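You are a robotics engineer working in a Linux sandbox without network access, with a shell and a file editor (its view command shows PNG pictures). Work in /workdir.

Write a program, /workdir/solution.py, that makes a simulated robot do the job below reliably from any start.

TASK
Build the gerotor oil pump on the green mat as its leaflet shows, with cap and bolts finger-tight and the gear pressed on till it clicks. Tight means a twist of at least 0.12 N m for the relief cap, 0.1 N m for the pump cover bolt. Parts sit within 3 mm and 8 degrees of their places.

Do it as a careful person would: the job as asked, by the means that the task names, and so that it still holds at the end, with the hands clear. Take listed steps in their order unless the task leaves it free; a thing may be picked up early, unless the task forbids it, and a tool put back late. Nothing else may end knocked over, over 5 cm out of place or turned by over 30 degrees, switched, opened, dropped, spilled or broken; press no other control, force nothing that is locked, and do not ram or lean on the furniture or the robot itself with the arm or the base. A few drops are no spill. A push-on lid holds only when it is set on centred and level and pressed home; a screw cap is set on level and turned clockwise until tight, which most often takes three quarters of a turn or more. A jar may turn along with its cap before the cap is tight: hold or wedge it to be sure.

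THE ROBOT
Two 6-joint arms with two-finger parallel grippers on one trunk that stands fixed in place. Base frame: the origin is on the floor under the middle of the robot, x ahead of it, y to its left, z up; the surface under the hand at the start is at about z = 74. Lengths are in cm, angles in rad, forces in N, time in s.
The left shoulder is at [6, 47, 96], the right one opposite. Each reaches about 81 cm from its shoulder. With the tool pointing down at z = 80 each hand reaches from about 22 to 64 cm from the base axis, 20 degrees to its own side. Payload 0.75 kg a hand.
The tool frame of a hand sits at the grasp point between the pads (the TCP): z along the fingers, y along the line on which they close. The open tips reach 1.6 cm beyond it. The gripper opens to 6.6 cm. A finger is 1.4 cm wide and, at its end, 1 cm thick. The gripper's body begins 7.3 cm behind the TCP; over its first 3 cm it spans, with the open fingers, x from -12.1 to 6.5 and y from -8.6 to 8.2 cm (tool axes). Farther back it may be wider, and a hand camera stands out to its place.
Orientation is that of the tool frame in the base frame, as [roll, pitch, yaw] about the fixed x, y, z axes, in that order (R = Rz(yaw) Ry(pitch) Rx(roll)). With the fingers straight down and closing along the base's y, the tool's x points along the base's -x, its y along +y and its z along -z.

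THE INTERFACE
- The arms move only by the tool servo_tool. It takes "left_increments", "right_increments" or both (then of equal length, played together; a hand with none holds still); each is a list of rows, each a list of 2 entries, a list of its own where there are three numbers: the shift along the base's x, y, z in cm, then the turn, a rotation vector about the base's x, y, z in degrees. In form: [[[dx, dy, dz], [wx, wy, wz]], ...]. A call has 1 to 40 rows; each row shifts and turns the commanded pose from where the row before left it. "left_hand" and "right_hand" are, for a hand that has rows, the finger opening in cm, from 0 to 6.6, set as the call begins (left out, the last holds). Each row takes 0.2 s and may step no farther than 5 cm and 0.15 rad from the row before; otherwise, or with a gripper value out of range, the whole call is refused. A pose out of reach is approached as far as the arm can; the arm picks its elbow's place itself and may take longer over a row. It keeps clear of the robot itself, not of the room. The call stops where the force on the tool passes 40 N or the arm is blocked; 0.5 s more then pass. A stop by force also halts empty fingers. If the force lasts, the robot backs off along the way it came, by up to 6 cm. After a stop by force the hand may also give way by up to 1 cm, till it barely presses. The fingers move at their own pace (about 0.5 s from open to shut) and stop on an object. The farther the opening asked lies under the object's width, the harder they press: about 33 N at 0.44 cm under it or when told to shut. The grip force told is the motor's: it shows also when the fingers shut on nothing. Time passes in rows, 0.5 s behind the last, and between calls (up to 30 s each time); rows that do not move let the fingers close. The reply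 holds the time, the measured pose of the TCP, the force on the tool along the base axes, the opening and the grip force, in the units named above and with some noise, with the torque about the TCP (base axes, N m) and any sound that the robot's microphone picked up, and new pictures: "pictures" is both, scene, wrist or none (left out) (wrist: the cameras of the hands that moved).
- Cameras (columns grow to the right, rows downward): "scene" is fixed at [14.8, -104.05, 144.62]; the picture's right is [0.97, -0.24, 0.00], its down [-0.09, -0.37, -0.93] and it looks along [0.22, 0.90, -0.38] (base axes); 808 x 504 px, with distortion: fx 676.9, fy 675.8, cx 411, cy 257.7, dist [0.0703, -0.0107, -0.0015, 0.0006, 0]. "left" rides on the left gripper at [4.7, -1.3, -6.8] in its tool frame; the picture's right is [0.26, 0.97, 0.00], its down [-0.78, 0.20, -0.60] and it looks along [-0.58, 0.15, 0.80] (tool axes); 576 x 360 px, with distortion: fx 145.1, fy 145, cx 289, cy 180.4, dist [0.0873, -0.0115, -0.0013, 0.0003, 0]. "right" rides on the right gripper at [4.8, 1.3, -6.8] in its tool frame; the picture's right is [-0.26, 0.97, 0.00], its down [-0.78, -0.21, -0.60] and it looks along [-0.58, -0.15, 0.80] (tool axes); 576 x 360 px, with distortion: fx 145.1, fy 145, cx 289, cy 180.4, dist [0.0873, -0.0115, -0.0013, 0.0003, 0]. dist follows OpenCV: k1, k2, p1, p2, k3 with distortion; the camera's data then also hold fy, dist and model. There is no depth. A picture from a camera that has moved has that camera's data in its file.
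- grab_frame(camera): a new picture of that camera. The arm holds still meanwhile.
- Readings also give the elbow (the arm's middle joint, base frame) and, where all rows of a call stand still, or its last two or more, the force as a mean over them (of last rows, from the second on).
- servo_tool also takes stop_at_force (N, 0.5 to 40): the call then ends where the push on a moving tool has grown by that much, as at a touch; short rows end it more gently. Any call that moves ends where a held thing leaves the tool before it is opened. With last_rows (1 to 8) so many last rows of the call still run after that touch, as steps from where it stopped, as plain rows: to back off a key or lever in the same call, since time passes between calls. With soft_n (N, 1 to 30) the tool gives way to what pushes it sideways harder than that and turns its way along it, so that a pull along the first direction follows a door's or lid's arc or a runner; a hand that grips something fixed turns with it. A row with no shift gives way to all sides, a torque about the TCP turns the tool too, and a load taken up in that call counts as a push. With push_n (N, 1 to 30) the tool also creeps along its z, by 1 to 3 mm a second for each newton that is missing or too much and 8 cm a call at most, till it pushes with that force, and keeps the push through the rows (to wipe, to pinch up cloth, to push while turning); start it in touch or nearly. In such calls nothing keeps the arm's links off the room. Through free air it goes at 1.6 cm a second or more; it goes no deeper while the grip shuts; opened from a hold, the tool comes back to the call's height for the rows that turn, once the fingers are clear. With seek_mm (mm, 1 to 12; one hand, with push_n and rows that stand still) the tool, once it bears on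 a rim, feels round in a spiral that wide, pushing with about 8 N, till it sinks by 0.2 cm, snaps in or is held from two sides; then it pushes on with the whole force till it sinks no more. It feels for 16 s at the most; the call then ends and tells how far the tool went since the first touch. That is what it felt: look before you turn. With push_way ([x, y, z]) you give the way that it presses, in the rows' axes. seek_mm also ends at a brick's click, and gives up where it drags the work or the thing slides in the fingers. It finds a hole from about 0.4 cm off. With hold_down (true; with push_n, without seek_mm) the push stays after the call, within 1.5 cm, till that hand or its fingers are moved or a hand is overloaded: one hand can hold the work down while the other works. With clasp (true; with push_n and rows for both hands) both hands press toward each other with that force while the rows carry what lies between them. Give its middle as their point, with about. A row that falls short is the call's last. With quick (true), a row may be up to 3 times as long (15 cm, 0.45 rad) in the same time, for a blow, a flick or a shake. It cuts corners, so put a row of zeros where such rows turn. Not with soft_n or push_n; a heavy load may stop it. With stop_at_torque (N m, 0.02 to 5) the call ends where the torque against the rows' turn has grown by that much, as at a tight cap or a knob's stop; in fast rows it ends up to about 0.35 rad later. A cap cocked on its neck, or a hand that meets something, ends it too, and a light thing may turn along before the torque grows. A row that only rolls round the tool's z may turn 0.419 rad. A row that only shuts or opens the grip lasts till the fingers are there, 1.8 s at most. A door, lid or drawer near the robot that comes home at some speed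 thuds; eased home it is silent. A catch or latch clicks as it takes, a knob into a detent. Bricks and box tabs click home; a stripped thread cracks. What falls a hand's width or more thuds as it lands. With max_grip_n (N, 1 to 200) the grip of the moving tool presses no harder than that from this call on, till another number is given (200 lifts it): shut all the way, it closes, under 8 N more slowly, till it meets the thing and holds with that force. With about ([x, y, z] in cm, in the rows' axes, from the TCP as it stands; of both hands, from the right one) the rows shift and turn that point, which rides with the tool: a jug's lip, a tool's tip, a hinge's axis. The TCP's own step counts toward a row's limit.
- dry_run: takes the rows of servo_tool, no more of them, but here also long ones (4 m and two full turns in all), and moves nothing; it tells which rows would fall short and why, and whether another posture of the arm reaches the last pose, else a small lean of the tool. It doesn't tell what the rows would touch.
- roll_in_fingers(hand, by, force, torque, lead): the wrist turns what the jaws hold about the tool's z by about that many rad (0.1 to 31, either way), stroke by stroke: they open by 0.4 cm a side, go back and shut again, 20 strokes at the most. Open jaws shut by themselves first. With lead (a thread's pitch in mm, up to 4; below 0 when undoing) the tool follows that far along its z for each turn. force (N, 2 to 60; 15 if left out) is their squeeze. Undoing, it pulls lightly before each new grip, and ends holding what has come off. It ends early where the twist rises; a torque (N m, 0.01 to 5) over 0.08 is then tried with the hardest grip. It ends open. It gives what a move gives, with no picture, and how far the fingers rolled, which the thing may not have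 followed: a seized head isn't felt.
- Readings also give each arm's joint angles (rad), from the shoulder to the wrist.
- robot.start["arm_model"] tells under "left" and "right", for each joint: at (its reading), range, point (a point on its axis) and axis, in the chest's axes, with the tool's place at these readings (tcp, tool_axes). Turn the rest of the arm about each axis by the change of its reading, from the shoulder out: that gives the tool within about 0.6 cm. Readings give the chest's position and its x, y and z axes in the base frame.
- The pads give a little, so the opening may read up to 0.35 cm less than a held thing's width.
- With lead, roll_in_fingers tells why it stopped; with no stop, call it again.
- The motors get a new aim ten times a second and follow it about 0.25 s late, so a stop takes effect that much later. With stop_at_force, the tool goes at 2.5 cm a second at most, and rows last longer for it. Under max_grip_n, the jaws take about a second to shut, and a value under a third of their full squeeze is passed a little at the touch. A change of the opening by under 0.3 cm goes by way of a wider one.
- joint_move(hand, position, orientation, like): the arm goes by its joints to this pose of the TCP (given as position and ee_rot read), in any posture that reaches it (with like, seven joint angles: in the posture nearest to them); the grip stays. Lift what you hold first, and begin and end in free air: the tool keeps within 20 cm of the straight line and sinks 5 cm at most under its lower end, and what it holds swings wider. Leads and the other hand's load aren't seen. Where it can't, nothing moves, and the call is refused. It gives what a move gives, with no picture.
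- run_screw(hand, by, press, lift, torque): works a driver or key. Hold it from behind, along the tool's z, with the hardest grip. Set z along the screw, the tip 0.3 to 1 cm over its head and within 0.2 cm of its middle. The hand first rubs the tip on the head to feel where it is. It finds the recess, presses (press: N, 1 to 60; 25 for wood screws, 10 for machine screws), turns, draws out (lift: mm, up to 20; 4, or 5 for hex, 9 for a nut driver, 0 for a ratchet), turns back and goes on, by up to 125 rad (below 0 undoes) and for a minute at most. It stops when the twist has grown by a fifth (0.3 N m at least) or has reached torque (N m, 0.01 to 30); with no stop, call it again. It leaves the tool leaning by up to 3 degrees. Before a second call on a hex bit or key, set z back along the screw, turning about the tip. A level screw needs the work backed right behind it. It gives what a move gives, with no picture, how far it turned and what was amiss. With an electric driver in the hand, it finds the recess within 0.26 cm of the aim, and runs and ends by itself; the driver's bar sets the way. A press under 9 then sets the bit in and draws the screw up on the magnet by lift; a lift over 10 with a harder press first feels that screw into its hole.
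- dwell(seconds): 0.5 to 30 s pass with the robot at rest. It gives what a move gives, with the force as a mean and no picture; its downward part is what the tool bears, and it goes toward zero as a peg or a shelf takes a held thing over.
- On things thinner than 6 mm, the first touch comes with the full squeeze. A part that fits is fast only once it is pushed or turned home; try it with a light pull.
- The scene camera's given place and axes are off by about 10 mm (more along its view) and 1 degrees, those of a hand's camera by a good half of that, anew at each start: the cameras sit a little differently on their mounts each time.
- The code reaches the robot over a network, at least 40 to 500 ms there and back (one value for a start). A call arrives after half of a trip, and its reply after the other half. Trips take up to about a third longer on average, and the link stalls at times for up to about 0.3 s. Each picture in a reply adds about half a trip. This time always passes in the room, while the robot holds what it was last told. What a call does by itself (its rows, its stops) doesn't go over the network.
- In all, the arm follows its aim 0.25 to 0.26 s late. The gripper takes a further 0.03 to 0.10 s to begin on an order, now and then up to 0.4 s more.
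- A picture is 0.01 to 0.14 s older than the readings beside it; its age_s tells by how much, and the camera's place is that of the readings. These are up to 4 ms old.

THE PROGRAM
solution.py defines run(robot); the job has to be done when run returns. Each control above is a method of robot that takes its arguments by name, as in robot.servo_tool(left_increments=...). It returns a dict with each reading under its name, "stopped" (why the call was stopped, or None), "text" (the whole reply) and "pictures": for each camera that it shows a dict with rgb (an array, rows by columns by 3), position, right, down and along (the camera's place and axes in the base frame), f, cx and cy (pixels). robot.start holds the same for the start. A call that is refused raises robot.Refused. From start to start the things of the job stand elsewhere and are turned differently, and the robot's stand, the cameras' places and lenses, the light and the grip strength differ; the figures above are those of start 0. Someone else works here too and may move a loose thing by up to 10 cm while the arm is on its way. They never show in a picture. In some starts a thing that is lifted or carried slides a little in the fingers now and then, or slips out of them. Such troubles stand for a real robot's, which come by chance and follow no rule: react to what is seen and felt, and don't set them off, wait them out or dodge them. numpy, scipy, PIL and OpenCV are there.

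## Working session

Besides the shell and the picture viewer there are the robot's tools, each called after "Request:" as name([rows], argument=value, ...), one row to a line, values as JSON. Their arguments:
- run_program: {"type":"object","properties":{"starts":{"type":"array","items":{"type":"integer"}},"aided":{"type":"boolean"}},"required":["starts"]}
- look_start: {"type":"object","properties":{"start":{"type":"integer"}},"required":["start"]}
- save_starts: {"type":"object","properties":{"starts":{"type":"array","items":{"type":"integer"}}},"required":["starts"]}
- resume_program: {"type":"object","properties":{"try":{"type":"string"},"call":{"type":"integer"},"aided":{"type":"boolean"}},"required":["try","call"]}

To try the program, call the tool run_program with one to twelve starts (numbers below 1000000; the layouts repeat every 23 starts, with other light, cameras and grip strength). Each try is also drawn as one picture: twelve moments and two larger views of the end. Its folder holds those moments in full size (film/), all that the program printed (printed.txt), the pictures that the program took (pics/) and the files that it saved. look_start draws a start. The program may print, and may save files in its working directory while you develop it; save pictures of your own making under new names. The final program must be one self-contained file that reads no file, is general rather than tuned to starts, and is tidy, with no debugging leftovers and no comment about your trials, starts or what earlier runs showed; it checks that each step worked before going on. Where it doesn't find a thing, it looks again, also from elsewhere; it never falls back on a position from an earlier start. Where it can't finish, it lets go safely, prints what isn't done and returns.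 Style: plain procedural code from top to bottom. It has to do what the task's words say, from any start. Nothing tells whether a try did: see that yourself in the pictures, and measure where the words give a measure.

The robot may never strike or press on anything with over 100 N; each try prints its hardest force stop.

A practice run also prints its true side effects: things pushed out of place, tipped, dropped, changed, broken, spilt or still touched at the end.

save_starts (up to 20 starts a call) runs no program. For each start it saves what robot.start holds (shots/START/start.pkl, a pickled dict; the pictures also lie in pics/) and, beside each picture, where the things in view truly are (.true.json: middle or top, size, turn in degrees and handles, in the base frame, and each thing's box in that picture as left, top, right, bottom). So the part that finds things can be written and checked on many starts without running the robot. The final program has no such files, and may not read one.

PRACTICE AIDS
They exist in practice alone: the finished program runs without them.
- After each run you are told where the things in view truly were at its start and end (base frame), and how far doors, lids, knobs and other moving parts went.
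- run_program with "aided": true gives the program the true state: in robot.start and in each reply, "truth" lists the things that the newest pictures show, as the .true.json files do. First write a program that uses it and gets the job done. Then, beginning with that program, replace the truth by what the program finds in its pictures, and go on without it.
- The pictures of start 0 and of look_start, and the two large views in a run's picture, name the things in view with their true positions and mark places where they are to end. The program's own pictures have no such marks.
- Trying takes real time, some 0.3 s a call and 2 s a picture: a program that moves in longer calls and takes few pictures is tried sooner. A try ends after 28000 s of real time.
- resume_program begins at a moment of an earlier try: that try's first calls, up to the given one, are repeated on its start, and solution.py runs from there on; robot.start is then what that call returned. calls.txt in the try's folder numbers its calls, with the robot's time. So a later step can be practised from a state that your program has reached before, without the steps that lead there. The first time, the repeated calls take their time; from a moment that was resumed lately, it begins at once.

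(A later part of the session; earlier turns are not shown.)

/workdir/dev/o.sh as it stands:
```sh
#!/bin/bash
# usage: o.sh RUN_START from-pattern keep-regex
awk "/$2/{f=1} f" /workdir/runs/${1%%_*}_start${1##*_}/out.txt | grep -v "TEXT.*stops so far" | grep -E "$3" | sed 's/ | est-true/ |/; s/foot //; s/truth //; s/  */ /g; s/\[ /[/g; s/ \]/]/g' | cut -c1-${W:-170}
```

View /workdir/runs/039_start1024/film.png

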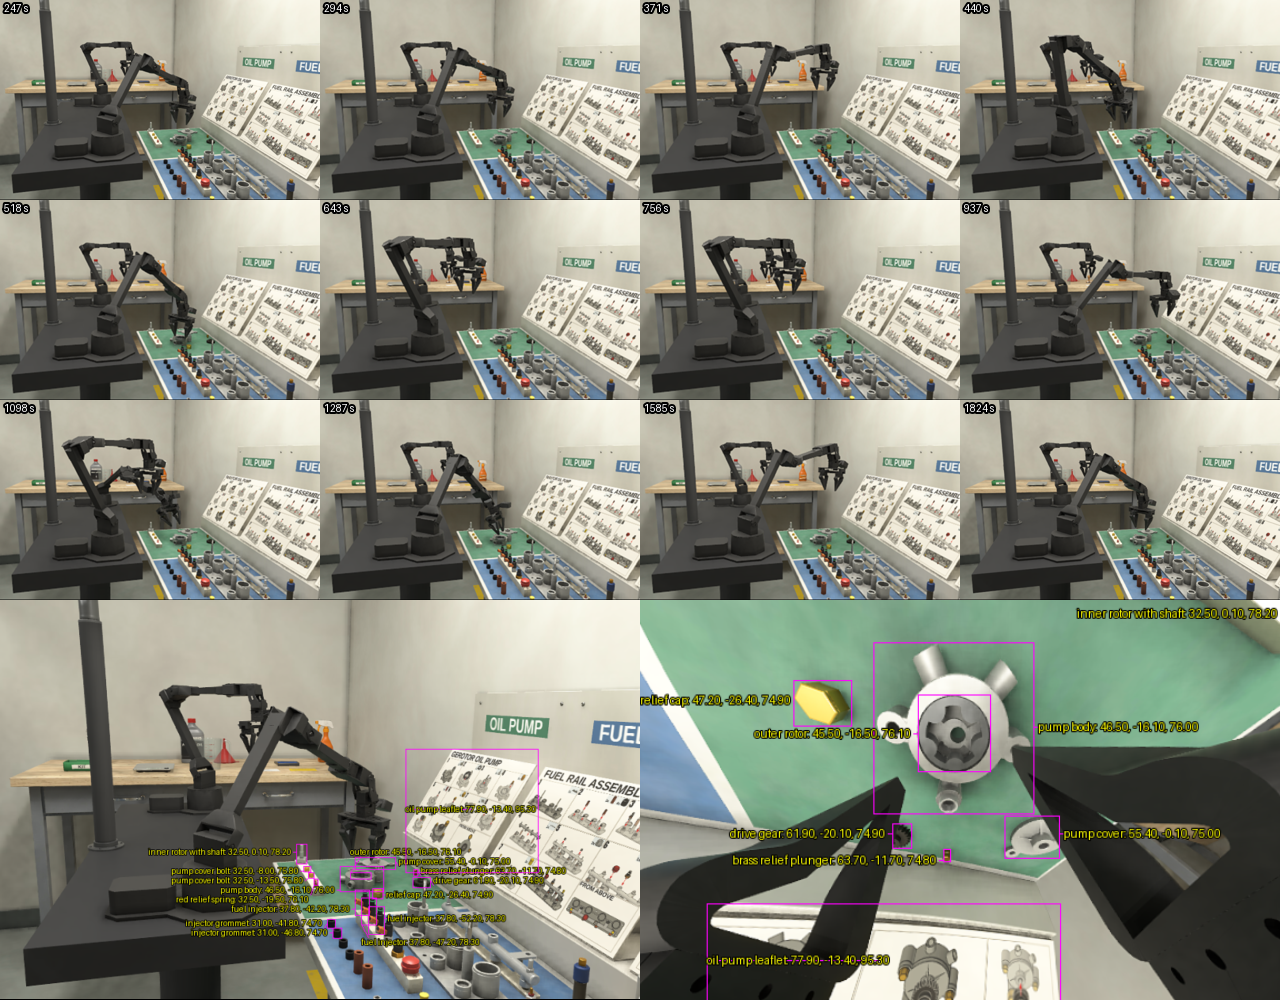

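```bash
cd /workdir; cat src/s8_find.py; W=170 dev/o.sh 039_1024 "@900" "." | head -60
```

```text
# ---------------------------------------------------------------- finding things

TOP_CELL = 0.2
GREEN, GREY, BRASS, RED = range(4)
PAINTS = {"cap": BRASS, "plunger": BRASS, "bolt": BRASS, "spring": RED}
# The turn in degrees after which a kind looks the same, and how it may lie, or lean on something, after a fall: lean and roll.
PERIODS = {"outer rotor": 72, "inner rotor": 90, "cover": 180, "cap": 60, "bolt": 60, "gear": 15, "plunger": 1, "spring": 1}
FALLEN = {"plunger": [(90, 0)], "spring": [(90, 0)], "cap": [(90, 30)], "bolt": [(73, 0), (102, 30)],
          "inner rotor": [(90, 45), (103, 45)], "gear": [(22, 0), (44, 0)],
          "outer rotor": [(lean, roll) for lean in (22, 44, 66, 90) for roll in (0, 36)],
          "cover": [(lean, roll) for lean in (20, 40) for roll in (0, 45, 90, 135)]}
REVERSIBLE = ("plunger", "spring", "outer rotor")
# What stands on the next mat: its distance from the green one, its height, and from where to where behind the front edge.
OTHER_KIT = [(5, 8.2, 0, 15), (6, 6.6, 15, 39), (12.5, 12.8, 20.7, 24)]
SURVEY = [((36, 15, 20), 0.0), ((49, 18, 19), 0.0), ((56, 21, 19), 0.33)]


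def picture_by(hand):
    return hand_view(hand, pause(hand, pictures="wrist")["pictures"][hand])


def measure_all(view):
    """The things that a picture shows where they are believed to be."""
    names = sorted(filter(known, THINGS), key=lambda name: -prominence(view, name))
    found = [name for name in names if measure(view, name)]
    return found + [name for name in names if name not in found and set(children_of(name)) & set(found) and measure(view, name)]


def look(hand):
    return measure_all(picture_by(hand))


def paint_of(name):
    return PAINTS.get(kind_of(name), GREY)


def ramp(value, low, high):
    return np.clip((value - low) / (high - low), 0, 1)


def hues(colours):
    """The logarithms of red over green and of blue over green."""
    return np.log((np.maximum(colours[..., ::2], 0) + 4.0) / (np.maximum(colours[..., 1:2], 0) + 4.0))


def colour_cast(pictures):
    """The hues that grey has in a camera."""
    colours = np.vstack([picture["rgb"][:150:3, ::3].reshape(-1, 3) for picture in pictures])
    found, cast = hues(colours[(colours.min(1) > 60) & (colours.max(1) < 245)]), np.zeros(2)
    for _ in range(5):
        cast = np.median(found[np.linalg.norm(found - cast, axis=1) < 0.2], axis=0)
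    return cast


def painted(view):
    """For each pixel, how much it looks like the green mat, grey metal, brass and the red spring."""
    if "paint" not in view:
        red, blue = (hues(view["tone"]) - world[view["hand"]]["cast"]).transpose(2, 0, 1)
        ruddy = ramp(red + 0.35 * np.minimum(blue, 0), 0.15, 0.35)
        brass = ramp(blue, -0.2, -0.45) * ramp(red, -0.12, -0.02) * (1 - ruddy)
        grey = ramp(red, -0.21, -0.11) * (1 - np.maximum(brass, ruddy))
        view["paint"] = np.float32(np.dstack([ramp(red, -0.12, -0.2) * ramp(blue, 0.06, 0.0), grey, brass, ruddy]))
    return view["paint"]


def disc(size):
    return cv2.getStructuringElement(cv2.MORPH_ELLIPSE, (size, size))


def from_above(view, centre, half):
    """The picture's paints laid out on a level square just over the mat, with the cells that are in clear sight,
    those that show the green mat, and those within its outline."""
    camera = where(view["hand"]) @ inverse(view["back"])
    steps = np.arange(-half, half, TOP_CELL)
    x, y = np.meshgrid(centre[0] + steps, centre[1] + steps)
    grid = np.dstack([x, y, np.full_like(x, MAT + 1)])
    points = carry(inverse(camera), grid)
    pixels = project(view, points)
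    seen = in_sight(view, points, pixels) & (np.linalg.norm(points, axis=2) < 14 + 1.1 * (camera[2, 3] - MAT))
    seen = cv2.erode(seen.astype(np.float32), disc(5))
    paint = sample(painted(view), pixels, cv2.INTER_LINEAR)
    _, patches, sizes, _ = cv2.connectedComponentsWithStats(cv2.erode(np.uint8(paint[..., GREEN] * seen > 0.5), disc(3)))
    green, within = (patches > 0) & (sizes[patches, cv2.CC_STAT_AREA] > 12 / TOP_CELL ** 2), np.zeros_like(seen)
    if green.any():
        cv2.fillConvexPoly(within, cv2.convexHull(cv2.findNonZero(np.uint8(green))), 1)
    return {"grid": grid, "eye": camera[:3, 3], "paint": paint, "seen": seen, "green": green, "within": within}


def cells_of(top, name, pose):
    """The cells of a view from above that a thing covers."""
    rays = carry(pose, shape_of(name)["bulk"]) - top["eye"]
    spots = top["eye"] + rays * np.minimum((MAT + 1 - top["eye"][2]) / np.minimum(rays[:, 2:], -1e-3), 3)
    return np.rint((spots - top["grid"][0, 0])[:, :2] / TOP_CELL).astype(int)


def likeness(top, signed, name, pose, reach=7):
    """How well a thing's silhouette, shifted by some cells, covers its paint and no more; and the pose so shifted.
    The signed cells are 1 on its paint, -1 on any other, and 0 where that can't be told."""
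    cells = cells_of(top, name, pose)
    low = cells.min(0) - 6
    mask = np.zeros((cells.max(0) + 7 - low)[::-1], np.float32)
    mask[cells[:, 1] - low[1], cells[:, 0] - low[0]] = 1
    mask = cv2.morphologyEx(mask, cv2.MORPH_CLOSE, disc(3))
    band = cv2.dilate(mask, disc(9)) - cv2.dilate(mask, disc(3))
    window = cv2.warpAffine(signed, np.c_[np.eye(2), reach - low], (mask.shape[1] + 2 * reach, mask.shape[0] + 2 * reach))
    pattern = (mask / mask.sum() - band / band.sum()) / 2
    agree, told = (cv2.matchTemplate(*pair, cv2.TM_CCORR) for pair in ((window, pattern), (np.abs(window), np.abs(pattern))))
    _, score, _, shift = cv2.minMaxLoc(agree / (0.25 + 0.75 * told))
    return score, frame((*(np.array(shift) - reach) * TOP_CELL, 0)) @ pose


def rests_of(name, fallen):
    """For each way in which a thing may rest on the mat, poses with its middle, or the rack's spring, over the origin.
    A body with parts on it looks much the same from both ends, and is taken not to have been turned round."""
    kind, rests = kind_of(name), []
    ways = [(0, 0)] * can_stand(name) + FALLEN.get(kind, []) * fallen
    for lean, roll in np.radians(ways):
        axes = turn((0, lean, 0)) @ turn(UP * roll)
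        middle = RACK_HOLES["spring"][:3, 3] if name == "rack" else axes @ shape_of(name)["bulk"].mean(0)
        rest = frame((-middle[0], -middle[1], MAT - (shape_of(name)["rims"] @ axes[2]).min()), axes)
        period, step = (360, 15) if lean else (PERIODS.get(kind, 360), 3 if name == "rack" else 9)
        yaws = yaw_of(where(name)) + np.linspace(-1.2, 1.2, 17) if children_of(name) else np.radians(range(0, period, step))
        rests.append([upright(0, 0, 0, yaw) @ rest for yaw in yaws])
    return rests


def perches(top, point):
    """The points, on top of the pump or else in sight on the mat, where a part seen at a point of a view from above may rest."""
    pump = np.vstack([carry(where(name), shape_of(name)["bulk"]) for name in ["body"] + children_of("body")])
    sight = sights_from(top["eye"], point)[0]
    found = [(*point[:2], 0)] * bool(np.linalg.norm(np.cross(pump - point, sight), axis=1)[pump[:, 2] > point[2]].min() > 0.3)
    for level in MAT + np.array([BODY_TOP, BODY_TOP + PLATE, NECK_TOP]):
        spot = point + sight * (level + 0.7 - point[2]) / sight[2]
        if abs(pump[np.linalg.norm(pump[:, :2] - spot[:2], axis=1) < 0.8, 2].max(initial=MAT) - level) < 0.45:
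            found.append((*spot[:2], level - MAT))
    return found


def guesses_for(view, name, near, radius, fallen):
    """(likeness, pose) for the patches of a thing's paint that look the most like it, the best first."""
    top = from_above(view, near, radius + 8)
    free = np.ones_like(top["seen"])
    for other in THINGS:
        if known(other) and other not in [name] + children_of(name) and paint_of(other) == paint_of(name):
            cells = np.clip(cells_of(top, other, where(other)), 0, len(free) - 1)
            free[cells[:, 1], cells[:, 0]] = 0
    margin = 1 if paint_of(name) == GREY else 61 if fallen else 21
    shown = top["seen"] * cv2.erode(free, disc(5)) * cv2.dilate(top["within"], np.ones((margin, margin), np.uint8))
    signed = (2 * top["paint"][..., paint_of(name)] - 1) * shown
    beacon = "spring" if name == "rack" else name
    size = np.ptp(shape_of(beacon)["bulk"][:, :2], axis=0).min() / TOP_CELL
    paint = top["paint"][..., paint_of(beacon)] * shown
    peaks = cv2.GaussianBlur(paint, (0, 0), 0.35 * size) - 0.7 * cv2.GaussianBlur(paint, (0, 0), 0.8 * size)
    likely = (np.linalg.norm(top["grid"][..., :2] - near[:2], axis=2) < radius) & (peaks > 0.06)
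    rows, columns = np.nonzero(likely & (peaks == cv2.dilate(peaks, disc(9))))
    guesses, rests = [], rests_of(name, fallen)
    for index in np.argsort(-peaks[rows, columns])[:6]:
        point = top["grid"][rows[index], columns[index]]
        for place in map(frame, perches(top, point) if fallen and paint_of(name) != GREY else [(*point[:2], 0)]):
            for way in rests:
                guesses += sorted((likeness(top, signed, name, place @ rest) for rest in way), key=lambda guess: -guess[0])[:5]
    return sorted((guess for guess in guesses if guess[0] > 0.45), key=lambda guess: -guess[0])[:5 + 5 * len(rests)]


def suppose(name, pose):
    """Takes a thing that has just been spotted to be at about this pose."""
    steady = can_stand(name) and not (lying(pose) and paint_of(name) == GREY)
    stand(name, pose, (5, 0.2), 0.15 if propped(pose) else 0.002 if steady else 0.1)
    if name == "rack":
        for part, hole in RACK_HOLES.items():
            set_node(part, "rack", hole, [0.08, 0.08, 0.03, 0.003, 0.003, 0.05])


def paint_share(view, name, pose):
    """How much of a thing's upper part, at a pose in the camera, has the thing's paint."""
    bulk = shape_of(name)["bulk"]
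    points = carry(pose, bulk[bulk[:, 2] > bulk[:, 2].max() - 0.3] * (0.7, 0.7, 1))
    pixels = project(view, points)
    return float(np.mean(sample(painted(view), pixels, cv2.INTER_LINEAR)[:, paint_of(name)] * in_sight(view, points, pixels)))


def spot(view, name, near, radius, fallen=False):
    """Looks for a loose thing afresh, by its paint and its edges. Gives (merit, pose) for all finds, the best first."""
    before, finds = {"pose": dict(world["pose"]), "parent": dict(world["parent"]), "spread": world["spread"].copy()}, []
    for like, pose in guesses_for(view, name, near, radius, fallen):
        suppose(name, pose)
        fit = match(view, name, 3)
        if name == "rack":
            shares = [paint_share(view, part, fit["pose"] @ RACK_HOLES[part]) for part in ("spring", "bolt 1", "bolt 2")]
            like = min(shares[0], np.mean(shares[1:]))
        finds += [(0.4 * like + 0.6 * fit["score"] - 0.04 * propped(pose), pose)] * bool(fit["strain"] < 20 and like > 0.33)
    world.update(before)
    least = 0.57 if name == "outer rotor" else 0.62
    return sorted((find for find in finds if find[0] > least), key=lambda find: -find[0])


def end_for_end(name):
    return frame(UP * shape_of(name)["bounds"][1, 2], turn((np.pi, 0, 0)))


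def cap_reversed(view):
    """Whether a picture shows the cap the other way round than is believed.
    Its open end shows a dark bore, and a groove runs round it near the closed one."""
    def shades(points):
        return sample(view["tone"][..., 1], project(view, carry(view["back"] @ relate(view["hand"], "cap")[0], points)))
    x, y, z = where("cap")[2, :3]
    if abs(z) > 0.7:
        bore, corners = (np.median(shades(np.c_[ring(radius, count=6), [1.9 * (z > 0)] * 6])) for radius in (0.65, 1.1))
        return (bore < 0.56 * corners) == (z > 0)
    flat = np.array([[(1.08, across, along) for across in np.linspace(-0.4, 0.4, 7)] for along in np.linspace(0, 1.9, 39)])
    profile = shades(flat @ turn(UP * np.arctan2(y, x)).T).mean(1)
    dips = np.minimum(profile[:-6], profile[6:]) - profile[3:-3]
    return dips[1:8].max() > dips[-8:-1].max()


def adopt(view, name, finds):
    """Believes the first of the finds in a picture, and tells whether there is one."""
    for _, pose in finds[:1]:
        suppose(name, pose)
        measure(view, name, 3)
        measure(view, name, 3)
        if name == "cap" and cap_reversed(view):
            displace(name, end_for_end(name))
    return bool(finds)


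def measure_among(view, name, steps, handicaps=0):
    """Like measure, for a part that may have made any one of these steps in its own frame."""
    scores = []
    for step in steps:
        displace(name, step)
        scores.append(match(view, name)["score"])
        displace(name, inverse(step))
    step = steps[np.argmax(np.subtract(scores, handicaps))]
    displace(name, step)
    if measure(view, name):
        return True
    displace(name, inverse(step))
    return False


def measure_turned(view, name):
    """Like measure, for a part that may have turned about its axis by any amount."""
    period = np.radians(PERIODS[kind_of(name)])
    count = int(period * shape_of(name)["bounds"][1, 0] / 0.5) + 1
    doubt(name, [0, 0, 0, 0, 0, 0.1])
    return measure_among(view, name, [upright(0, 0, 0, yaw) for yaw in wrap(np.arange(count) * period / count, period)])


def dense_span(values):
    counts, steps = np.histogram(values, np.arange(values.min(), values.max() + 1, 0.5))
    return steps[np.flatnonzero(counts > 0.1 * counts.max())[[0, -1]]] + (0, 0.5)


def outline_mat(greens):
    """Takes the green mat's outline from the points seen on it, and fences off the leaflet behind it and the next mat."""
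    pose, rack = upright(0, 0, MAT, yaw_of(where("rack"))), where("rack")[:3, 3]
    low, high = np.transpose([dense_span(values) for values in carry(inverse(pose), greens).T[:2]])
    pose, half = pose @ frame((*(low + high) / 2, 0)), (high - low) / 2
    back = -np.sign(carry(inverse(pose), rack)[1])
    profile = [(1.5, z) for z in range(9)] + [(2 + 0.725 * z, 8 + z) for z in range(27)]
    leaflet = [(x, back * (half[1] + y), z) for x in np.arange(-40, 40, 1.5) for y, z in profile]
    other_kit = []
    for clear, top, front, rear in OTHER_KIT:
        profile = [(clear, z) for z in np.arange(top)] + [(x, top) for x in np.arange(clear, 25, 1.5)]
        other_kit += [(half[0] + x, back * (y - half[1]), z) for y in np.arange(front, rear, 1.5) for x, z in profile]
    world["mat"], world["walls"] = (pose, half), carry(pose, leaflet + other_kit)


def survey_poses(hand, aside=0.0):
    sign = side_of(hand)
    return [tool_pose((x, sign * y, MAT + z), sign * (aside - 0.15), tilt) for (x, y, z), tilt in SURVEY]


def green_points(view):
    top = from_above(view, where(view["hand"])[:3, 3], 34)
    return top["eye"] + (top["grid"][top["green"]][::7] - top["eye"]) * (1 + 1 / (top["eye"][2] - MAT - 1))


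def review(views):
    """Goes through the pictures again, starting from the best guess so far, as the filter errs after large corrections."""
    joints = {hand: world[hand]["joints"] for hand in HANDS}
    for hand in HANDS:
        doubt_arm(hand)
    for name in children_of(None):
        suppose(name, upright(*where(name)[:2, 3], MAT, yaw_of(where(name))))
    for view in views:
        world[view["hand"]]["joints"] = view["joints"]
        set_node(view["hand"] + " play", view["hand"] + " joints", np.eye(4), PLAY)
        view["things"] = [name for name in view["things"] if measure(view, name, 5)]
        view["green"] = green_points(view) if view["things"] else np.zeros((0, 3))
    for hand in HANDS:
        world[hand]["joints"] = joints[hand]
        set_node(hand + " play", hand + " joints", np.eye(4), PLAY)


def take_stock(view):
    """The things that a picture shows, known ones and new ones."""
    things = measure_all(view)
    if things or not any(known(name) and prominence(view, name) > 2 for name in THINGS):
        for name in THINGS:
            if not known(name) and name not in RACK_HOLES and (paint_of(name) == GREY or known("rack")):
                things += [name] * adopt(view, name, spot(view, name, where(view["hand"])[:3, 3], 30))
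    return things


def survey():
    """Both hands calibrate their cameras and look over the mat until the whole kit is known."""
    views = []
    for hand in HANDS:
        restate(hand, world[hand]["joints"])
    for aside in (0.0, -0.6, 0.5):
        for hand in HANDS[::1 if world["working"] == "left" else -1]:
            call_on(hand)
            poses, pictures = survey_poses(hand, aside), [world["robot"].start["pictures"][hand]]
            if not aside:
                for pose in poses[::-1]:
                    move(hand, pose, opening=WIDE)
                    pictures.append(pause(hand, pictures="wrist")["pictures"][hand])
                world[hand]["mount"] = find_mount(pictures, world[hand]["mount"], world[hand]["opening"])[0]
                world[hand]["cast"] = colour_cast(pictures)
            for pose in poses:
                move(hand, pose)
                views.append(picture_by(hand))
                views[-1]["things"] = take_stock(views[-1])
                review(views)
        if all(map(known, THINGS)) and all(sum(view["hand"] == hand for view in views if view["things"]) > 1 for hand in HANDS):
            return outline_mat(np.vstack([view["green"] for view in views]))
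    raise RuntimeError("not found: " + (", ".join(name for name in THINGS if not known(name)) or "the kit, by one hand"))


def sights_from(eyes, point):
    """The directions from a point to any number of eyes."""
    rays = np.reshape(eyes, (-1, 3)) - point
    return rays / np.linalg.norm(rays, axis=1, keepdims=True)


def view_over(hand, point, distance, eyes):
    """(cost, pose) for a hand to have a point in clear sight from this far, from another side than earlier eyes."""
    bearing, turns = from_shoulder(hand, point)[1], np.array([0, -0.4, 0.4, -0.8, 0.8, -1.3, 1.3, -1.8, 1.8])
    sight = frame(TIP - (4.75 - 0.26 * distance, 0, 0.97 * distance - 6.75))
    tools = np.array([tool_pose(point, facing, tilt) @ sight for facing in bearing + turns for tilt in TILTS])
    alike = sights_from((tools @ world[hand]["mount"])[:, :3, 3], point) @ sights_from(eyes, point).T
    costs = np.repeat(0.5 * np.abs(turns), len(TILTS)) + 6 * ramp(alike, 0.85, 1).sum(1)
    cost, index = best_of(hand, tools, costs, gripper_boxes(WIDE) + (-0.7, 0.7), obstacles())
    return cost, None if index is None else tools[index]


def view_of(point, distance, eyes=None):
    """A picture of a point, by the main hand unless that is free and the other gets there much better; or None.
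    The camera's place is added to the earlier eyes."""
    main, eyes = world["main"], [] if eyes is None else eyes
    views = [(*view_over(hand, point, distance, eyes), hand) for hand in ([main] if children_of(main) else HANDS)]
    _, pose, hand = min(views, key=lambda view: view[0] + 2.5 * (view[2] != world["working"]))
    if pose is None:
        return None
    call_on(hand)
    travel(hand, pose, None if children_of(hand) else WIDE)
    eyes.append((where(hand) @ world[hand]["mount"])[:3, 3])
    return picture_by(hand)


def top_of(name):
    return np.r_[where(name)[:2, 3], points_on([name] + children_of(name))[:, 2].max()]


def look_for(name, point, distance, eyes):
    """A picture of a point from this far, and the finds of a loose part round about it.
    From the side a small part looks much the same standing and lying, but one that hasn't been touched is likelier to stand."""
    view = view_of(point, distance, eyes)
    if view is None:
        return None, []
    for other in THINGS:
        if other not in [name] + children_of(name):
            measure(view, other)
    finds = spot(view, name, point, max(12, distance), name in world["astray"] or paint_of(name) != GREY)
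    return view, [find for find in finds if name in world["handled"] or not lying(find[1])] or finds


def rests_alike(name, pose, other, within):
    middle, cosine = shape_of(name)["bulk"].mean(0), pose[:3, 2] @ other[:3, 2]
    reversible = name in (*REVERSIBLE, "cap")
    return length(carry(pose, middle) - carry(other, middle)) < within and (abs(cosine) if reversible else cosine) > 0.85


def confirm(name, expected):
    """Tells whether close looks show a loose part in an expected pose, or else alike in two pictures from different sides."""
    eyes, earlier = [], []
    for distance in (12, 14, 17, 14):
        view, finds = look_for(name, top_of(name), distance, eyes)
        agreed = [(merit + other_merit, pose) for merit, pose in finds for other_merit, other in earlier
                  if rests_alike(name, pose, other, 0.8)]
        agreed += [find for find in finds for pose in expected if rests_alike(name, find[1], pose, 1.5)]
        if adopt(view, name, sorted(agreed, key=lambda find: -find[0])):
            return True
        earlier += finds
        if not adopt(view, name, finds) and not earlier and len(eyes) > 1:
            break
    return False


def inspect(name):
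    """Takes a close look at a loose part. If it isn't there, looks round about and then over the whole mat."""
    mat, half = world["mat"]
    sweep = [carry(mat, (x * half[0], y * half[1], 0)) for x, y in ((0.5, 0.5), (0.5, -0.5), (-0.5, -0.5), (-0.5, 0.5))]
    points, eyes = [np.r_[where(name)[:2, 3], MAT]] * 3 + sweep, []
    found = confirm(name, [where(name)] * (name not in world["astray"]))
    while not found:
        world["astray"].add(name)
        if not points:
            raise RuntimeError(f"the {name} was not found")
        view, finds = look_for(name, points.pop(0), 25, eyes)
        found = adopt(view, name, finds) and confirm(name, [])
    world["astray"].discard(name)
# inspect outer rotor @900
 pic 156 call 907 right body:0.59/333/0 gear:0.77/104/0 cap:0.82/82/0 plunger:0.74/28/0
 spot outer rotor
 pic 157 call 911 right body:0.70/346/0 cover:0.87/69/0 gear:0.79/269/0 rack:0.60/152/0 cap:0.81/109/1 inner rotor:0.68/62/0 plunger:0.70/12/0
 spot outer rotor 0.65[44.6 -22.1 75.9]t44
 pic 158 call 915 right body:0.81/290/0 cover:0.77/14/0 gear:0.67/41/0 rack:0.68/183/0 cap:0.84/57/0 inner rotor:0.65/82/0 bolt 1:0.67/19/0 plunger:0.82/14/0
 spot outer rotor 0.76[44.5 -21.9 75.9]t44 0.69[44. -22.2 76.5]t66 0.65[44.8 -22.1 75.]t22
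 outer rotor [44.2, -22.4, 76.2] yaw -173.0 tilt 41 [73.2, 79.3] | [0. 0.11 0.18] yaw 79.2 lean 42.6 
# fit outer rotor @915
# inspect outer rotor @915
 pic 159 call 919 right body:0.85/255/0 cover:0.88/31/0 gear:0.73/77/0 rack:0.34/18/0 cap:0.90/96/0 plunger:0.83/21/0
 spot outer rotor
 pic 160 call 923 right body:0.83/324/0 cover:0.86/28/0 gear:0.79/268/0 rack:0.64/225/0 cap:0.81/82/1 inner rotor:0.66/60/0 bolt 1:0.65/21/0 plunger:0.66/36/0 spring:0.81
 spot outer rotor
 pic 161 call 927 right body:0.82/218/0 cover:0.89/28/0 gear:0.66/38/0 rack:0.62/483/0 cap:0.76/49/0 inner rotor:0.57/172/0 bolt 1:0.73/44/0 bolt 2:0.76/44/0 plunger:0.77
 spot outer rotor 0.71[44.4 -22. 75.9]t44 0.64[44.7 -22. 75.]t22 0.58[44.4 -22.4 75.]t22
 pic 162 call 931 right body:0.85/261/0 cover:0.88/29/0 gear:0.73/74/0 rack:0.38/26/0 cap:0.88/89/0 plunger:0.81/21/0
 spot outer rotor 0.72[44.4 -21.8 75.9]t44 0.64[44.7 -22. 75.]t22
 pic 163 call 935 right body:0.77/285/0 cover:0.84/53/0 gear:0.83/20/0 rack:0.65/311/0 cap:0.80/91/1 inner rotor:0.64/53/1 bolt 1:0.71/50/1 bolt 2:0.69/52/0 plunger:0.82/
 spot outer rotor 0.76[44.5 -22. 75.9]t44 0.67[44.7 -22. 75.]t22
 outer rotor [44.2, -22.4, 76.2] yaw -173.0 tilt 41 [73.2, 79.3] | [-0. 0.08 0.23] yaw 79.0 lean 43.8 
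# pick right outer rotor [-0.8 0.6 2.3]t36 @935
 pic 164 call 939 right body:0.78/247/0 outer rotor:0.74/203/0 cover:0.87/113/0 bolt 2:0.62/78/1 gear:0.72/43/0 cap:0.88/77/0 bolt 1:0.68/59/0 rack:0.67/257/1 plunger:0.7
 pic 165 call 941 right body:0.73/246/0 outer rotor:0.79/200/0 cover:0.88/124/0 cap:0.83/92/0 bolt 2:0.58/60/2 gear:0.73/44/0 rack:0.53/130/1 bolt 1:0.54/6/0 plunger:0.68
 lowered -0.00 miss [0.05 0.01] p -0.1
 pic 166 call 949 right body:0.75/253/0 outer rotor:0.81/206/2 cover:0.83/139/1 cap:0.77/83/0 gear:0.72/47/0 rack:0.42/62/0 bolt 2:0.17/10/0 plunger:0.71/21/0
 pic 167 call 951 right body:0.73/222/2 outer rotor:0.75/193/1 cap:0.81/90/0 cover:0.85/93/0 gear:0.63/19/0 rack:0.43/66/0 bolt 2:0.15/9/0 plunger:0.76/20/0
 pic 168 call 954 right 
 in hand outer rotor [-0.62 0.02 2.73] axis [0.59 -0.02 -0.81] w 5.34
 outer rotor [44.3, -22.4, 79.8] yaw -172.0 tilt 42 [76.7, 83.0] | [0.09 0.06 0.1] yaw 79.8 lean 42.9 
 in hand outer rotor [-0.62 0.02 2.73] axis [0.59 -0.02 -0.81] w 5.34
 outer rotor [44.3, -22.4, 79.8] yaw -172.0 tilt 42 [76.7, 83.0] | [0.09 0.06 0.1] yaw 79.8 lean 42.9 
# put right outer rotor [38.2 -31.3 74.]t0 @954
 pic 169 call 959 right 
 in hand outer rotor [-0.64 0.01 2.77] axis [0.59 -0.03 -0.81] w 5.34
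 outer rotor [38.0, -31.7, 76.3] yaw 167.0 tilt 3 [75.4, 77.1] | [0.08 0.18 0.03] yaw 72.5 lean 0.8 
 lowered 0.36 miss [-0.13 -0.04] p 5.4
 pic 170 call 969 right body:0.32/261/0 outer rotor:0.93/186/1 cap:0.79/79/0 rack:0.63/123/1 spring:0.73/39/0
 outer rotor [38.5, -31.3, 74.7] yaw 168.0 tilt 0 [74.0, 75.4] | [0.03 0.12 -0.01] yaw 71.8 lean 0.0 
# inspect outer rotor @969
 pic 171 call 973 right body:0.83/83/0 cover:0.11/87/3 gear:0.72/64/0 rack:0.51/122/1 cap:0.84/61/0 plunger:0.82/22/0 spring:0.56/37/0
 spot outer rotor 0.85[38.5 -31.2 74.]t0
 outer rotor [38.5, -31.3, 74.7] yaw 168.0 tilt 0 [74.0, 75.4] | [0.04 0.13 0.] yaw -144.1 lean 0.0 
# pick right outer rotor [0.2 0. 2.6]t0 @973
 pic 172 call 977 right body:0.84/213/0 outer rotor:0.80/215/0 gear:0.74/57/0 cover:0.57/157/1 cap:0.84/69/0 rack:0.51/50/1 plunger:0.68/20/0
 pic 173 call 979 right body:0.69/289/1 outer rotor:0.74/230/0 gear:0.73/67/0 cover:0.58/176/1 cap:0.79/81/0 rack:0.41/39/0 plunger:0.76/23/0
 lowered 0.12 miss [-0.03 0.05] p -0.0
 pic 174 call 988 right outer rotor:0.73/237/0 body:0.64/294/0 gear:0.74/69/0 cover:0.51/178/0 cap:0.78/83/0 rack:0.22/30/0 plunger:0.78/25/0
 pic 175 call 990 right outer rotor:0.72/228/1 body:0.59/268/0 gear:0.74/69/0 cover:0.28/178/0 cap:0.77/83/0 rack:0.26/32/0 plunger:0.78/24/0
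 pic 176 call 993 right 
 in hand outer rotor [0.2 0.02 2.6] axis [-0.01 0. -1.] w 5.5
 outer rotor [38.7, -31.4, 78.3] yaw 168.0 tilt 1 [77.6, 79.1] | [0.02 0.1 0.11] yaw -144.5 lean 0.5 
 in hand outer rotor [0.2 0.02 2.6] axis [-0.01 0. -1.] w 5.5
 outer rotor [38.7, -31.4, 78.3] yaw 168.0 tilt 1 [77.6, 79.1] | [0.02 0.1 0.11] yaw -144.5 lean 0.5 
# insert outer rotor @993
 pic 177 call 997 right 
 in hand outer rotor [0.22 0.02 2.58] axis [-0.01 0. -1.] w 5.5
 outer rotor [45.4, -16.6, 79.2] yaw 165.0 tilt 0 [78.5, 80.0] | [0.01 0.07 0.12] yaw -144.4 lean 0.9 
 pic 178 call 1001 right body:0.76/307/0 outer rotor:0.65/228/0 cap:0.78/127/0 cover:0.90/63/0 plunger:0.70/26/0
 lowered -0.06 miss [0.05 -0.01] p 0.0
```

```bash
cd /workdir; cat dev/mont.py; python3 dev/mont.py 039_start1024 2 14 2; ls dev/t_*.py; grep -n "def propped" -A8 dev/sol.py; grep -n "def lying" -A5 dev/sol.py; grep -n "^def stand(" -A14 dev/sol.py; grep -n "^BODY_TOP\|BODY_TOP.*=" dev/sol.py | head -3
```

```text
"""montage of a run's own pictures: mont.py 034_start1018 first last step [crop]"""
import glob,cv2,numpy as np,re,sys
fs=sorted(glob.glob(f'/workdir/runs/{sys.argv[1]}/pics/*.png'),key=lambda f:int(re.findall(r'pics/(\d+)',f)[0]))
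a,b,st=map(int,sys.argv[2:5]); out=[]
for i,f in list(enumerate(fs))[a:b:st]:
    im=cv2.resize(cv2.imread(f)[0:260,130:450],None,fx=.62,fy=.62,interpolation=cv2.INTER_AREA)
    cv2.putText(im,'%d:%s'%(i,f.split('/')[-1][:-4]),(2,11),0,.4,(0,255,255)); out.append(im)
out+=[out[0]*0]*(-len(out)%8)
cv2.imwrite('/workdir/v/mont.png',np.vstack([np.hstack(out[i:i+8]) for i in range(0,len(out),8)])); print(len(fs))
181
dev/t_10.py
dev/t_arm.py
dev/t_blur.py
dev/t_capway.py
dev/t_chk.py
dev/t_cov.py
dev/t_cov2.py
dev/t_crop.py
dev/t_dead.py
dev/t_edge.py
dev/t_flat.py
dev/t_force.py
dev/t_grid.py
dev/t_hold.py
dev/t_inhand.py
dev/t_inv2.py
dev/t_invcap.py
dev/t_kit.py
dev/t_kit2.py
dev/t_lay.py
dev/t_lean.py
dev/t_load.py
dev/t_loose.py
dev/t_ly2.py
dev/t_lying.py
dev/t_mat.py
dev/t_noise.py
dev/t_or.py
dev/t_or2.py
dev/t_pb.py
dev/t_post.py
dev/t_post2.py
dev/t_pump.py
dev/t_rack.py
dev/t_refit.py
dev/t_rel.py
dev/t_sag.py
dev/t_seat.py
dev/t_seat2.py
dev/t_sharp.py
dev/t_state.py
dev/t_stray.py
dev/t_stuck.py
dev/t_tight.py
dev/t_tipz.py
dev/t_w.py
dev/t_w2.py
dev/t_wall.py
dev/t_why.py
dev/t_why2.py
dev/t_z.py
1036:def propped(pose):
1037-    return 0.25 < lean_of(pose) <= 1.2
1038-
1039-
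1040-def inverted(pose):
1041-    return lean_of(pose) > 2.6
1042-
1043-
1044-def grip_at(point, facing, tilt):
1032:def lying(pose):
1033-    return lean_of(pose) > 1.2
1034-
1035-
1036-def propped(pose):
1037-    return 0.25 < lean_of(pose) <= 1.2
548:def stand(name, pose, spread, lean=0.002):
549-    """Like set_node, for a thing that rests on the mat: it is free to shift and turn only on the level."""
550-    set_node(name, None, pose, np.zeros(6))
551-    doubt(name, [spread[0], spread[0], 0.02 + lean, lean, lean, spread[1]], LEVEL)
552-
553-
554-def doubt(name, spread, axes=None, pivot=(0, 0, 0)):
555-    """The node may have shifted, and turned about one of its points, by so much: in its own axes or in a pose's."""
556-    turned = np.eye(6) if axes is None else np.kron(np.eye(2), where(name)[:3, :3].T @ axes[:3, :3])
557-    steps = passed_on(inverse(frame(pivot))) @ turned * spread
558-    world["spread"][slot(name), slot(name)] += steps @ steps.T
559-
560-
561-def doubt_arm(hand):
562-    """Drops all certainty about an arm's errors, and keeps only the best guess at those of its joints."""
212:BODY_TOP, POCKET_FLOOR, ECCENTRIC = 2.76, 1.38, 0.29
```

View /workdir/v/mont.png

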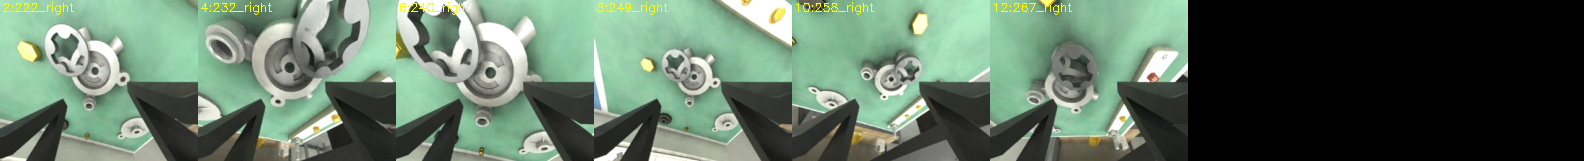

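```bash
cd /workdir; cat src/s9_job.py | head -330
```

```text
# ---------------------------------------------------------------- handling a part

# The height on the body at which a part begins to enter, how far it is led in, how far will do,
# and by how much the camera misjudges the held part along the tool's x.
ENTRIES = {"outer rotor": (BODY_TOP, 0.55, 0.3, 0.05), "inner rotor": (BODY_TOP, 1.4, 1.05, 0.0),
           "plunger": (NECK_TOP, 0.6, 0.33, -0.05), "spring": (NECK_TOP, 1.1, 0.7, -0.05),
           "cap": (NECK_TOP + 0.5, 0.85, 0.66, -0.05), "bolt": (BODY_TOP + PLATE + 1.5, 0.8, 0.48, -0.04),
           "cover": (POCKET_FLOOR + SHAFT_TOP, 4.15, 3.75, 0.03), "gear": (POCKET_FLOOR + SHAFT_TOP, 1.9, 1.2, -0.05)}
# Where the aim lies at each try, along the tool's x and y.
PROBES = [(0, 0), (0, 0), (-0.12, 0), (0.12, 0), (0, 0.13), (0, -0.13)]


def expect(hand, name, shift):
    """Measures a thing that may have moved a little since it was last seen. Gives all the things that are seen."""
    doubt(name, [shift, shift, 0, 0, 0, shift / 6], LEVEL)
    seen = look(hand)
    if name not in seen:
        raise RuntimeError(f"the {name} is not where it was")
    return seen


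def withdraw(hand, heights=(0.8, 4), pace=0.8):
    start = where(hand)
    for height in heights:
        move(hand, raised(hand, start, height), pace=pace)


def blocked(hand, goal, short):
    """Goes down to a goal. Tells whether the hand stays so much short of it, even with more force than sticking joints take."""
    return lower(hand, goal) > short and lower(hand, goal, force=8) > short


def descend(hand, name, goal, hover):
    """Lowers the open fingers round a part. They come down anew if the arm has sunk or strayed from the goal."""
    for _ in range(3):
        settle(hand, raised(hand, goal, hover), tolerance=0.1)
        if blocked(hand, goal, 0.35):
            raise RuntimeError(f"the fingers met something on their way to the {name}")
        press(hand, 0)
        look(hand)
        miss = miss_of(hand, goal)
        if abs(miss[2]) < 0.23 and length(miss[:2]) < 0.25:
            break


def check_hold(view, name):
    """Measures a held part anew, as it may have slid, swung or spun between the fingertips. Tells whether it is seen.
    On a small part a swing or a shift along the line of sight can't be made out, so it is taken only to slide."""
    tool, large = where(view["hand"]), paint_of(name) == GREY
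    turns, droop = name in ("body", "cover", "inner rotor", "cap"), 0.03 if name in ("body", "cover") else 0.006
    tips = carry(inverse(world["pose"][name]), TIP)
    shifts = (0.02, 0.02, 0.12) if large else (0.008, 0.008, 0.07)
    doubt(name, [*shifts, droop, droop, 0.04 if turns else 0.01], LEVEL, tips)
    if match(view, name)["score"] > 0.52 and measure(view, name):
        return True
    if large:
        doubt(name, [0.15, 0.02, 0.2, 2 * droop, 0.06, 0.01], tool, tips)
    slides = np.arange(0, 3.6 if name == "inner rotor" else 1.1, 0.5 if large else 0.25)
    slips = np.array([(slide, swing, spin) for slide in slides for swing in (0, -0.22, 0.22)[:1 + 2 * large]
                      for spin in (0, -0.13, 0.13, -0.26, 0.26)[:1 + 4 * turns]])
    pose, down = frame(-TIP) @ world["pose"][name], -tool[2, :3]
    steps = [inverse(pose) @ frame(slide * down, turn(spin * down) @ turn((0, swing, 0))) @ pose for slide, swing, spin in slips]
    return measure_among(view, name, steps, (slips != 0) @ (0.03 if large else 0.1, 0.08, 0.02))


def draw_in(hand, name, distance):
    if distance > 0.3:
        move(hand, frame(distance * inward(hand, name)) @ where(hand), pace=0.7, free=False)


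def pick(hand, name, grip):
    def goal(height):
        return raised(hand, where(name) @ grip, height)
    tall = top_of(name)[2] - carry(goal(0), TIP)[2]
    world["astray"].add(name)
    world["failed"].append(goal(0))
    call_on(hand)
    travel(hand, goal(tall + 2.5), opening_for(name))
    expect(hand, name, 0.15)
    move(hand, goal(min(tall, 1.3) + 0.6), pace=1)
    expect(hand, name, 0.03)
    world["handled"].add(name)
    descend(hand, name, goal(0), min(tall, 1.3) + 0.6)
    pause(hand, 3, 0)
    width = HOLDS[kind_of(name)][1]
    if not 0.85 * width - 0.35 < world[hand]["opening"] < width + 0.45:
        raise RuntimeError(f"the fingers did not get the {name}")
    drag = min(drags_for(hand, name, where(hand)), free_run(hand, name))
    attach(name, hand)
    pose = world["pose"][name]
    displace(name, inverse(pose) @ frame((0, -carry(pose @ grip, TIP)[1], 0)) @ pose)
    doubt(name, [0.04, 0.04, 0.02, 0.005, 0.005, 0.05], where(hand))
    look(hand)
    draw_in(hand, name, drag)
    world[hand]["sag"] = world[hand]["sag"] + 14 * MASSES.get(name, 0) * rates_at(hand, pose[:3, 3])[2] / STIFFNESS
    withdraw(hand, (0.6, 1.8, 3.2) if name in RACK_HOLES else (1.2, 3.5))
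    world["failed"].pop()
    check_hold(picture_by(hand), name)


def let_go(hand, name, parent, pose):
    """Opens the fingers and draws back. The part is taken to come to rest at a pose on the parent."""
    press(hand, 0)
    if parent is None:
        stand(name, pose, (0.3, 0.1), 0.002 + 0.05 * lying(pose))
    else:
        set_node(name, parent, pose, [0.04, 0.04, 0.15, 0.01, 0.01, 0.06])
    pause(hand, 3, world[hand]["opening"] + 1.3)
    withdraw(hand)


def put(hand, name, place):
    def goal(height):
        return raised(hand, place @ inverse(world["pose"][name]), height)
    travel(hand, goal(2))
    view = picture_by(hand)
    check_hold(view, name)
    measure_all(view)
    if blocked(hand, goal(-0.3), 0.9):
        raise RuntimeError(f"the {name} met something as it was set down")
    let_go(hand, name, None, frame((*where(name)[:2, 3], place[2, 3]), place))
    if name in look(hand) and can_stand(name):
        world["astray"].discard(name)


def set_down(hand, name):
    """Puts a held part on the best free place that the hand can reach with the grip that it has."""
    places, costs = free_places(name)
    index = best_place(hand, name, inverse(world["pose"][name]), places, costs)[1]
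    if index is None:
        raise RuntimeError(f"there is no room to set the {name} down")
    world["barred"].append(places[index, :3, 3])
    put(hand, name, places[index])
    world["barred"].pop()


def shift(name, plan):
    _, hand, grip, place = plan
    pick(hand, name, grip)
    put(hand, name, place)


def clear_away(names, keep_clear):
    """Moves one of these parts, the one moved the least so far, clear of the given points. Tells whether any could be."""
    for name in sorted(names, key=world["cleared"].count):
        inspect(name)
        plan = best_shift(name, keep_clear)
        if plan[1]:
            world["cleared"].append(name)
            shift(name, plan)
            return True
    return False


def make_room(name, keep_clear=np.zeros((0, 3))):
    """Moves a neighbour away from a part that can't be brought any nearer."""
    lane = lane_of(min(HANDS, key=lambda hand: from_shoulder(hand, where(name)[:3, 3])[0]), name, 10)
    if not clear_away(loose_near(lane, 8, name), np.vstack([widened(lane[::4], 3), keep_clear])):
        raise RuntimeError(f"there is no way to get at the {name}")


def place_body():
    """Sees to it that the body stands on the mat where the main hand can work on it from straight above."""
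    choose_arm()
    bother = 1.5
    for _ in range(9):
        inspect("body")
        _, site, in_the_way = best_site(world["main"], bother)
        stays, present = length(gap(site, where("body"))) < 0.01, place_costs("body", where("body")[None])
        lane = points_on(["body"]) if stays else lane_of(world["main"], "body")
        if clear_away(in_the_way + loose_near(lane, 1.3, "body"), np.vstack([widened(pump_at(site), 1.5), lane])):
            continue
        plan = None if stays else best_shift("body")
        helps = plan and plan[1] and place_costs("body", plan[3][None]) < max(2, present - 0.4)
        site = plan[3] if helps else where("body") if present < 12 else site
        if clear_away(hemmed_in(site), np.vstack([widened(pump_at(site), 1.5), lane])):
            continue
        if helps:
            shift("body", plan)
            bother += 1
        elif present < 12:
            return
        else:
            make_room("body", widened(pump_at(site), 1.5))
    world["balked"].append(world["main"])
    raise RuntimeError("the body could not be brought within reach")


def construe(name):
    """A part with like ends that lies on its side is taken to point whichever way makes it the easier to get at.
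    A plunger that can't be got at either way may well be standing after all."""
    pose, costs = where(name), []
    standing_up = inverse(pose) @ upright(*carry(pose, end_for_end(name)[:3, 3] / 2)[:2], MAT)
    steps = [np.eye(4), end_for_end(name)] + [standing_up] * (name == "plunger")
    for step, handicap in zip(steps, (0, 0, 100)):
        displace(name, step)
        costs.append(best_shift(name)[0] + handicap)
        displace(name, inverse(step))
    displace(name, steps[np.argmin(costs)])


def fetch(name):
    """Gets a part into the main hand, by way of a nearer place on the mat where that makes it easier to fit."""
    hand = world["main"]
    for _ in range(6):
        if world["parent"][name] is None:
            inspect(name)
        if name in REVERSIBLE and lying(where(name)):
            construe(name)
        grips = grips_of(name, where(name))
        cost, index = best_grip(hand, name, grips, fitting_costs(name, grips))
        plan = best_shift(name) if cost > 2.5 else (np.inf, None, None, None)
        moves = plan[1] and (length(gap(plan[3], where(name))) > 1.5 or lying(where(name)))
        if index is not None and (cost < plan[0] + 0.5 or not moves):
            return pick(hand, name, grips[index])
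        if moves:
            shift(name, plan)
        else:
            make_room(name)
    raise RuntimeError(f"the {name} could not be brought within reach")


def choose_seat(hand, name):
    """The way to turn the held part on the body that suits the arm and leaves the body in the camera's sight."""
    seats, (entry, depth, _, _) = seats_of(name), ENTRIES[kind_of(name)]
    tools = where("body") @ frame(UP * (entry - depth + 0.3 - SEATS[name][2])) @ seats @ inverse(world["pose"][name])
    outward = where("body")[:3, :3] @ (*SEATS[name][:2], 0) / 5
    boxes = np.delete(gripper_boxes(opening_for(name)), [0, 4], axis=0)
    index = best_of(hand, tools, 0.3 + 0.3 * tools[:, :3, 0] @ outward, boxes, obstacles())[1]
    if index is None:
        raise RuntimeError(f"the {name} is held in a way in which it can't be fitted")
    return seats[index]


def insert(name):
    """Leads the held part into its seat, and tries again, a little to the side, where it bears on a rim."""
    hand, (entry, depth, enough, bias) = world["main"], ENTRIES[kind_of(name)]
    chosen, offset, height = choose_seat(hand, name), np.zeros(3), entry
    partner = {"inner rotor": "outer rotor", "bolt": "cover"}.get(kind_of(name))

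    def seat():
        return min(seats_of(name), key=lambda pose: length(gap(pose, chosen)))

    def goal(level):
        place = seat()
        if partner == "cover":
            holes = carry(world["pose"]["cover"], [(-EAR, 0, PLATE), (EAR, 0, PLATE)])
            place[:2, 3] += 0.9 * (holes[np.argmax(holes @ place[:3, 3])] - place[:3, 3])[:2]
        return where("body") @ frame(UP * (level - place[2, 3])) @ place @ inverse(world["pose"][name]) @ frame(offset)

    def foot():
        return carry(world["pose"][name], UP * shape_of(name)["bounds"][0, 2])

    def too_low():
        return name in ("outer rotor", "plunger") and carry(inverse(world["pose"][name]), TIP)[2] < enough + 0.15
    travel(hand, raised(hand, goal(entry), 2))
    view = picture_by(hand)
    held = check_hold(view, name)
    doubt("body", [0.25, 0.25, 0, 0, 0, 0.04])
    if "body" not in measure_all(view):
        travel(hand, raised(hand, goal(entry) @ frame((-4, 0, 0)), 2))
        expect(hand, "body", 0.05)
        travel(hand, raised(hand, goal(entry), 2))
    move(hand, goal(entry + 0.5), pace=0.8)
    for x, y in PROBES:
        offset = np.array([x + bias, y, 0])
        for _ in range(3):
            settle(hand, goal(height + 0.4), foot())
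            held |= name in expect(hand, "body", 0.02)
            if length(miss_of(hand, goal(height), foot())[:2]) < 0.07:
                break
        held &= not too_low()
        if not held:
            break
        height = entry - depth + lower(hand, goal(entry - depth), foot())
        if entry - height > enough:
            return seat()
        move(hand, goal(height + 0.6), pace=0.5)
        view = picture_by(hand)
        if paint_of(name) == GREY:
            doubt(name, [0, 0, 0, 0, 0.06, 0], where(hand), carry(inverse(world["pose"][name]), TIP))
        held = check_hold(view, name)
        if partner:
            doubt(partner, [0, 0, 0, 0, 0, 0.06])
            measure(view, partner)
        doubt("body", [0.1, 0.1, 0, 0, 0, 0.02])
    if not held:
        withdraw(hand)
        set_down(hand, name)
    raise RuntimeError(f"the {name} did not go in" if held else f"the {name} was not seen to sit well in the fingers")
```

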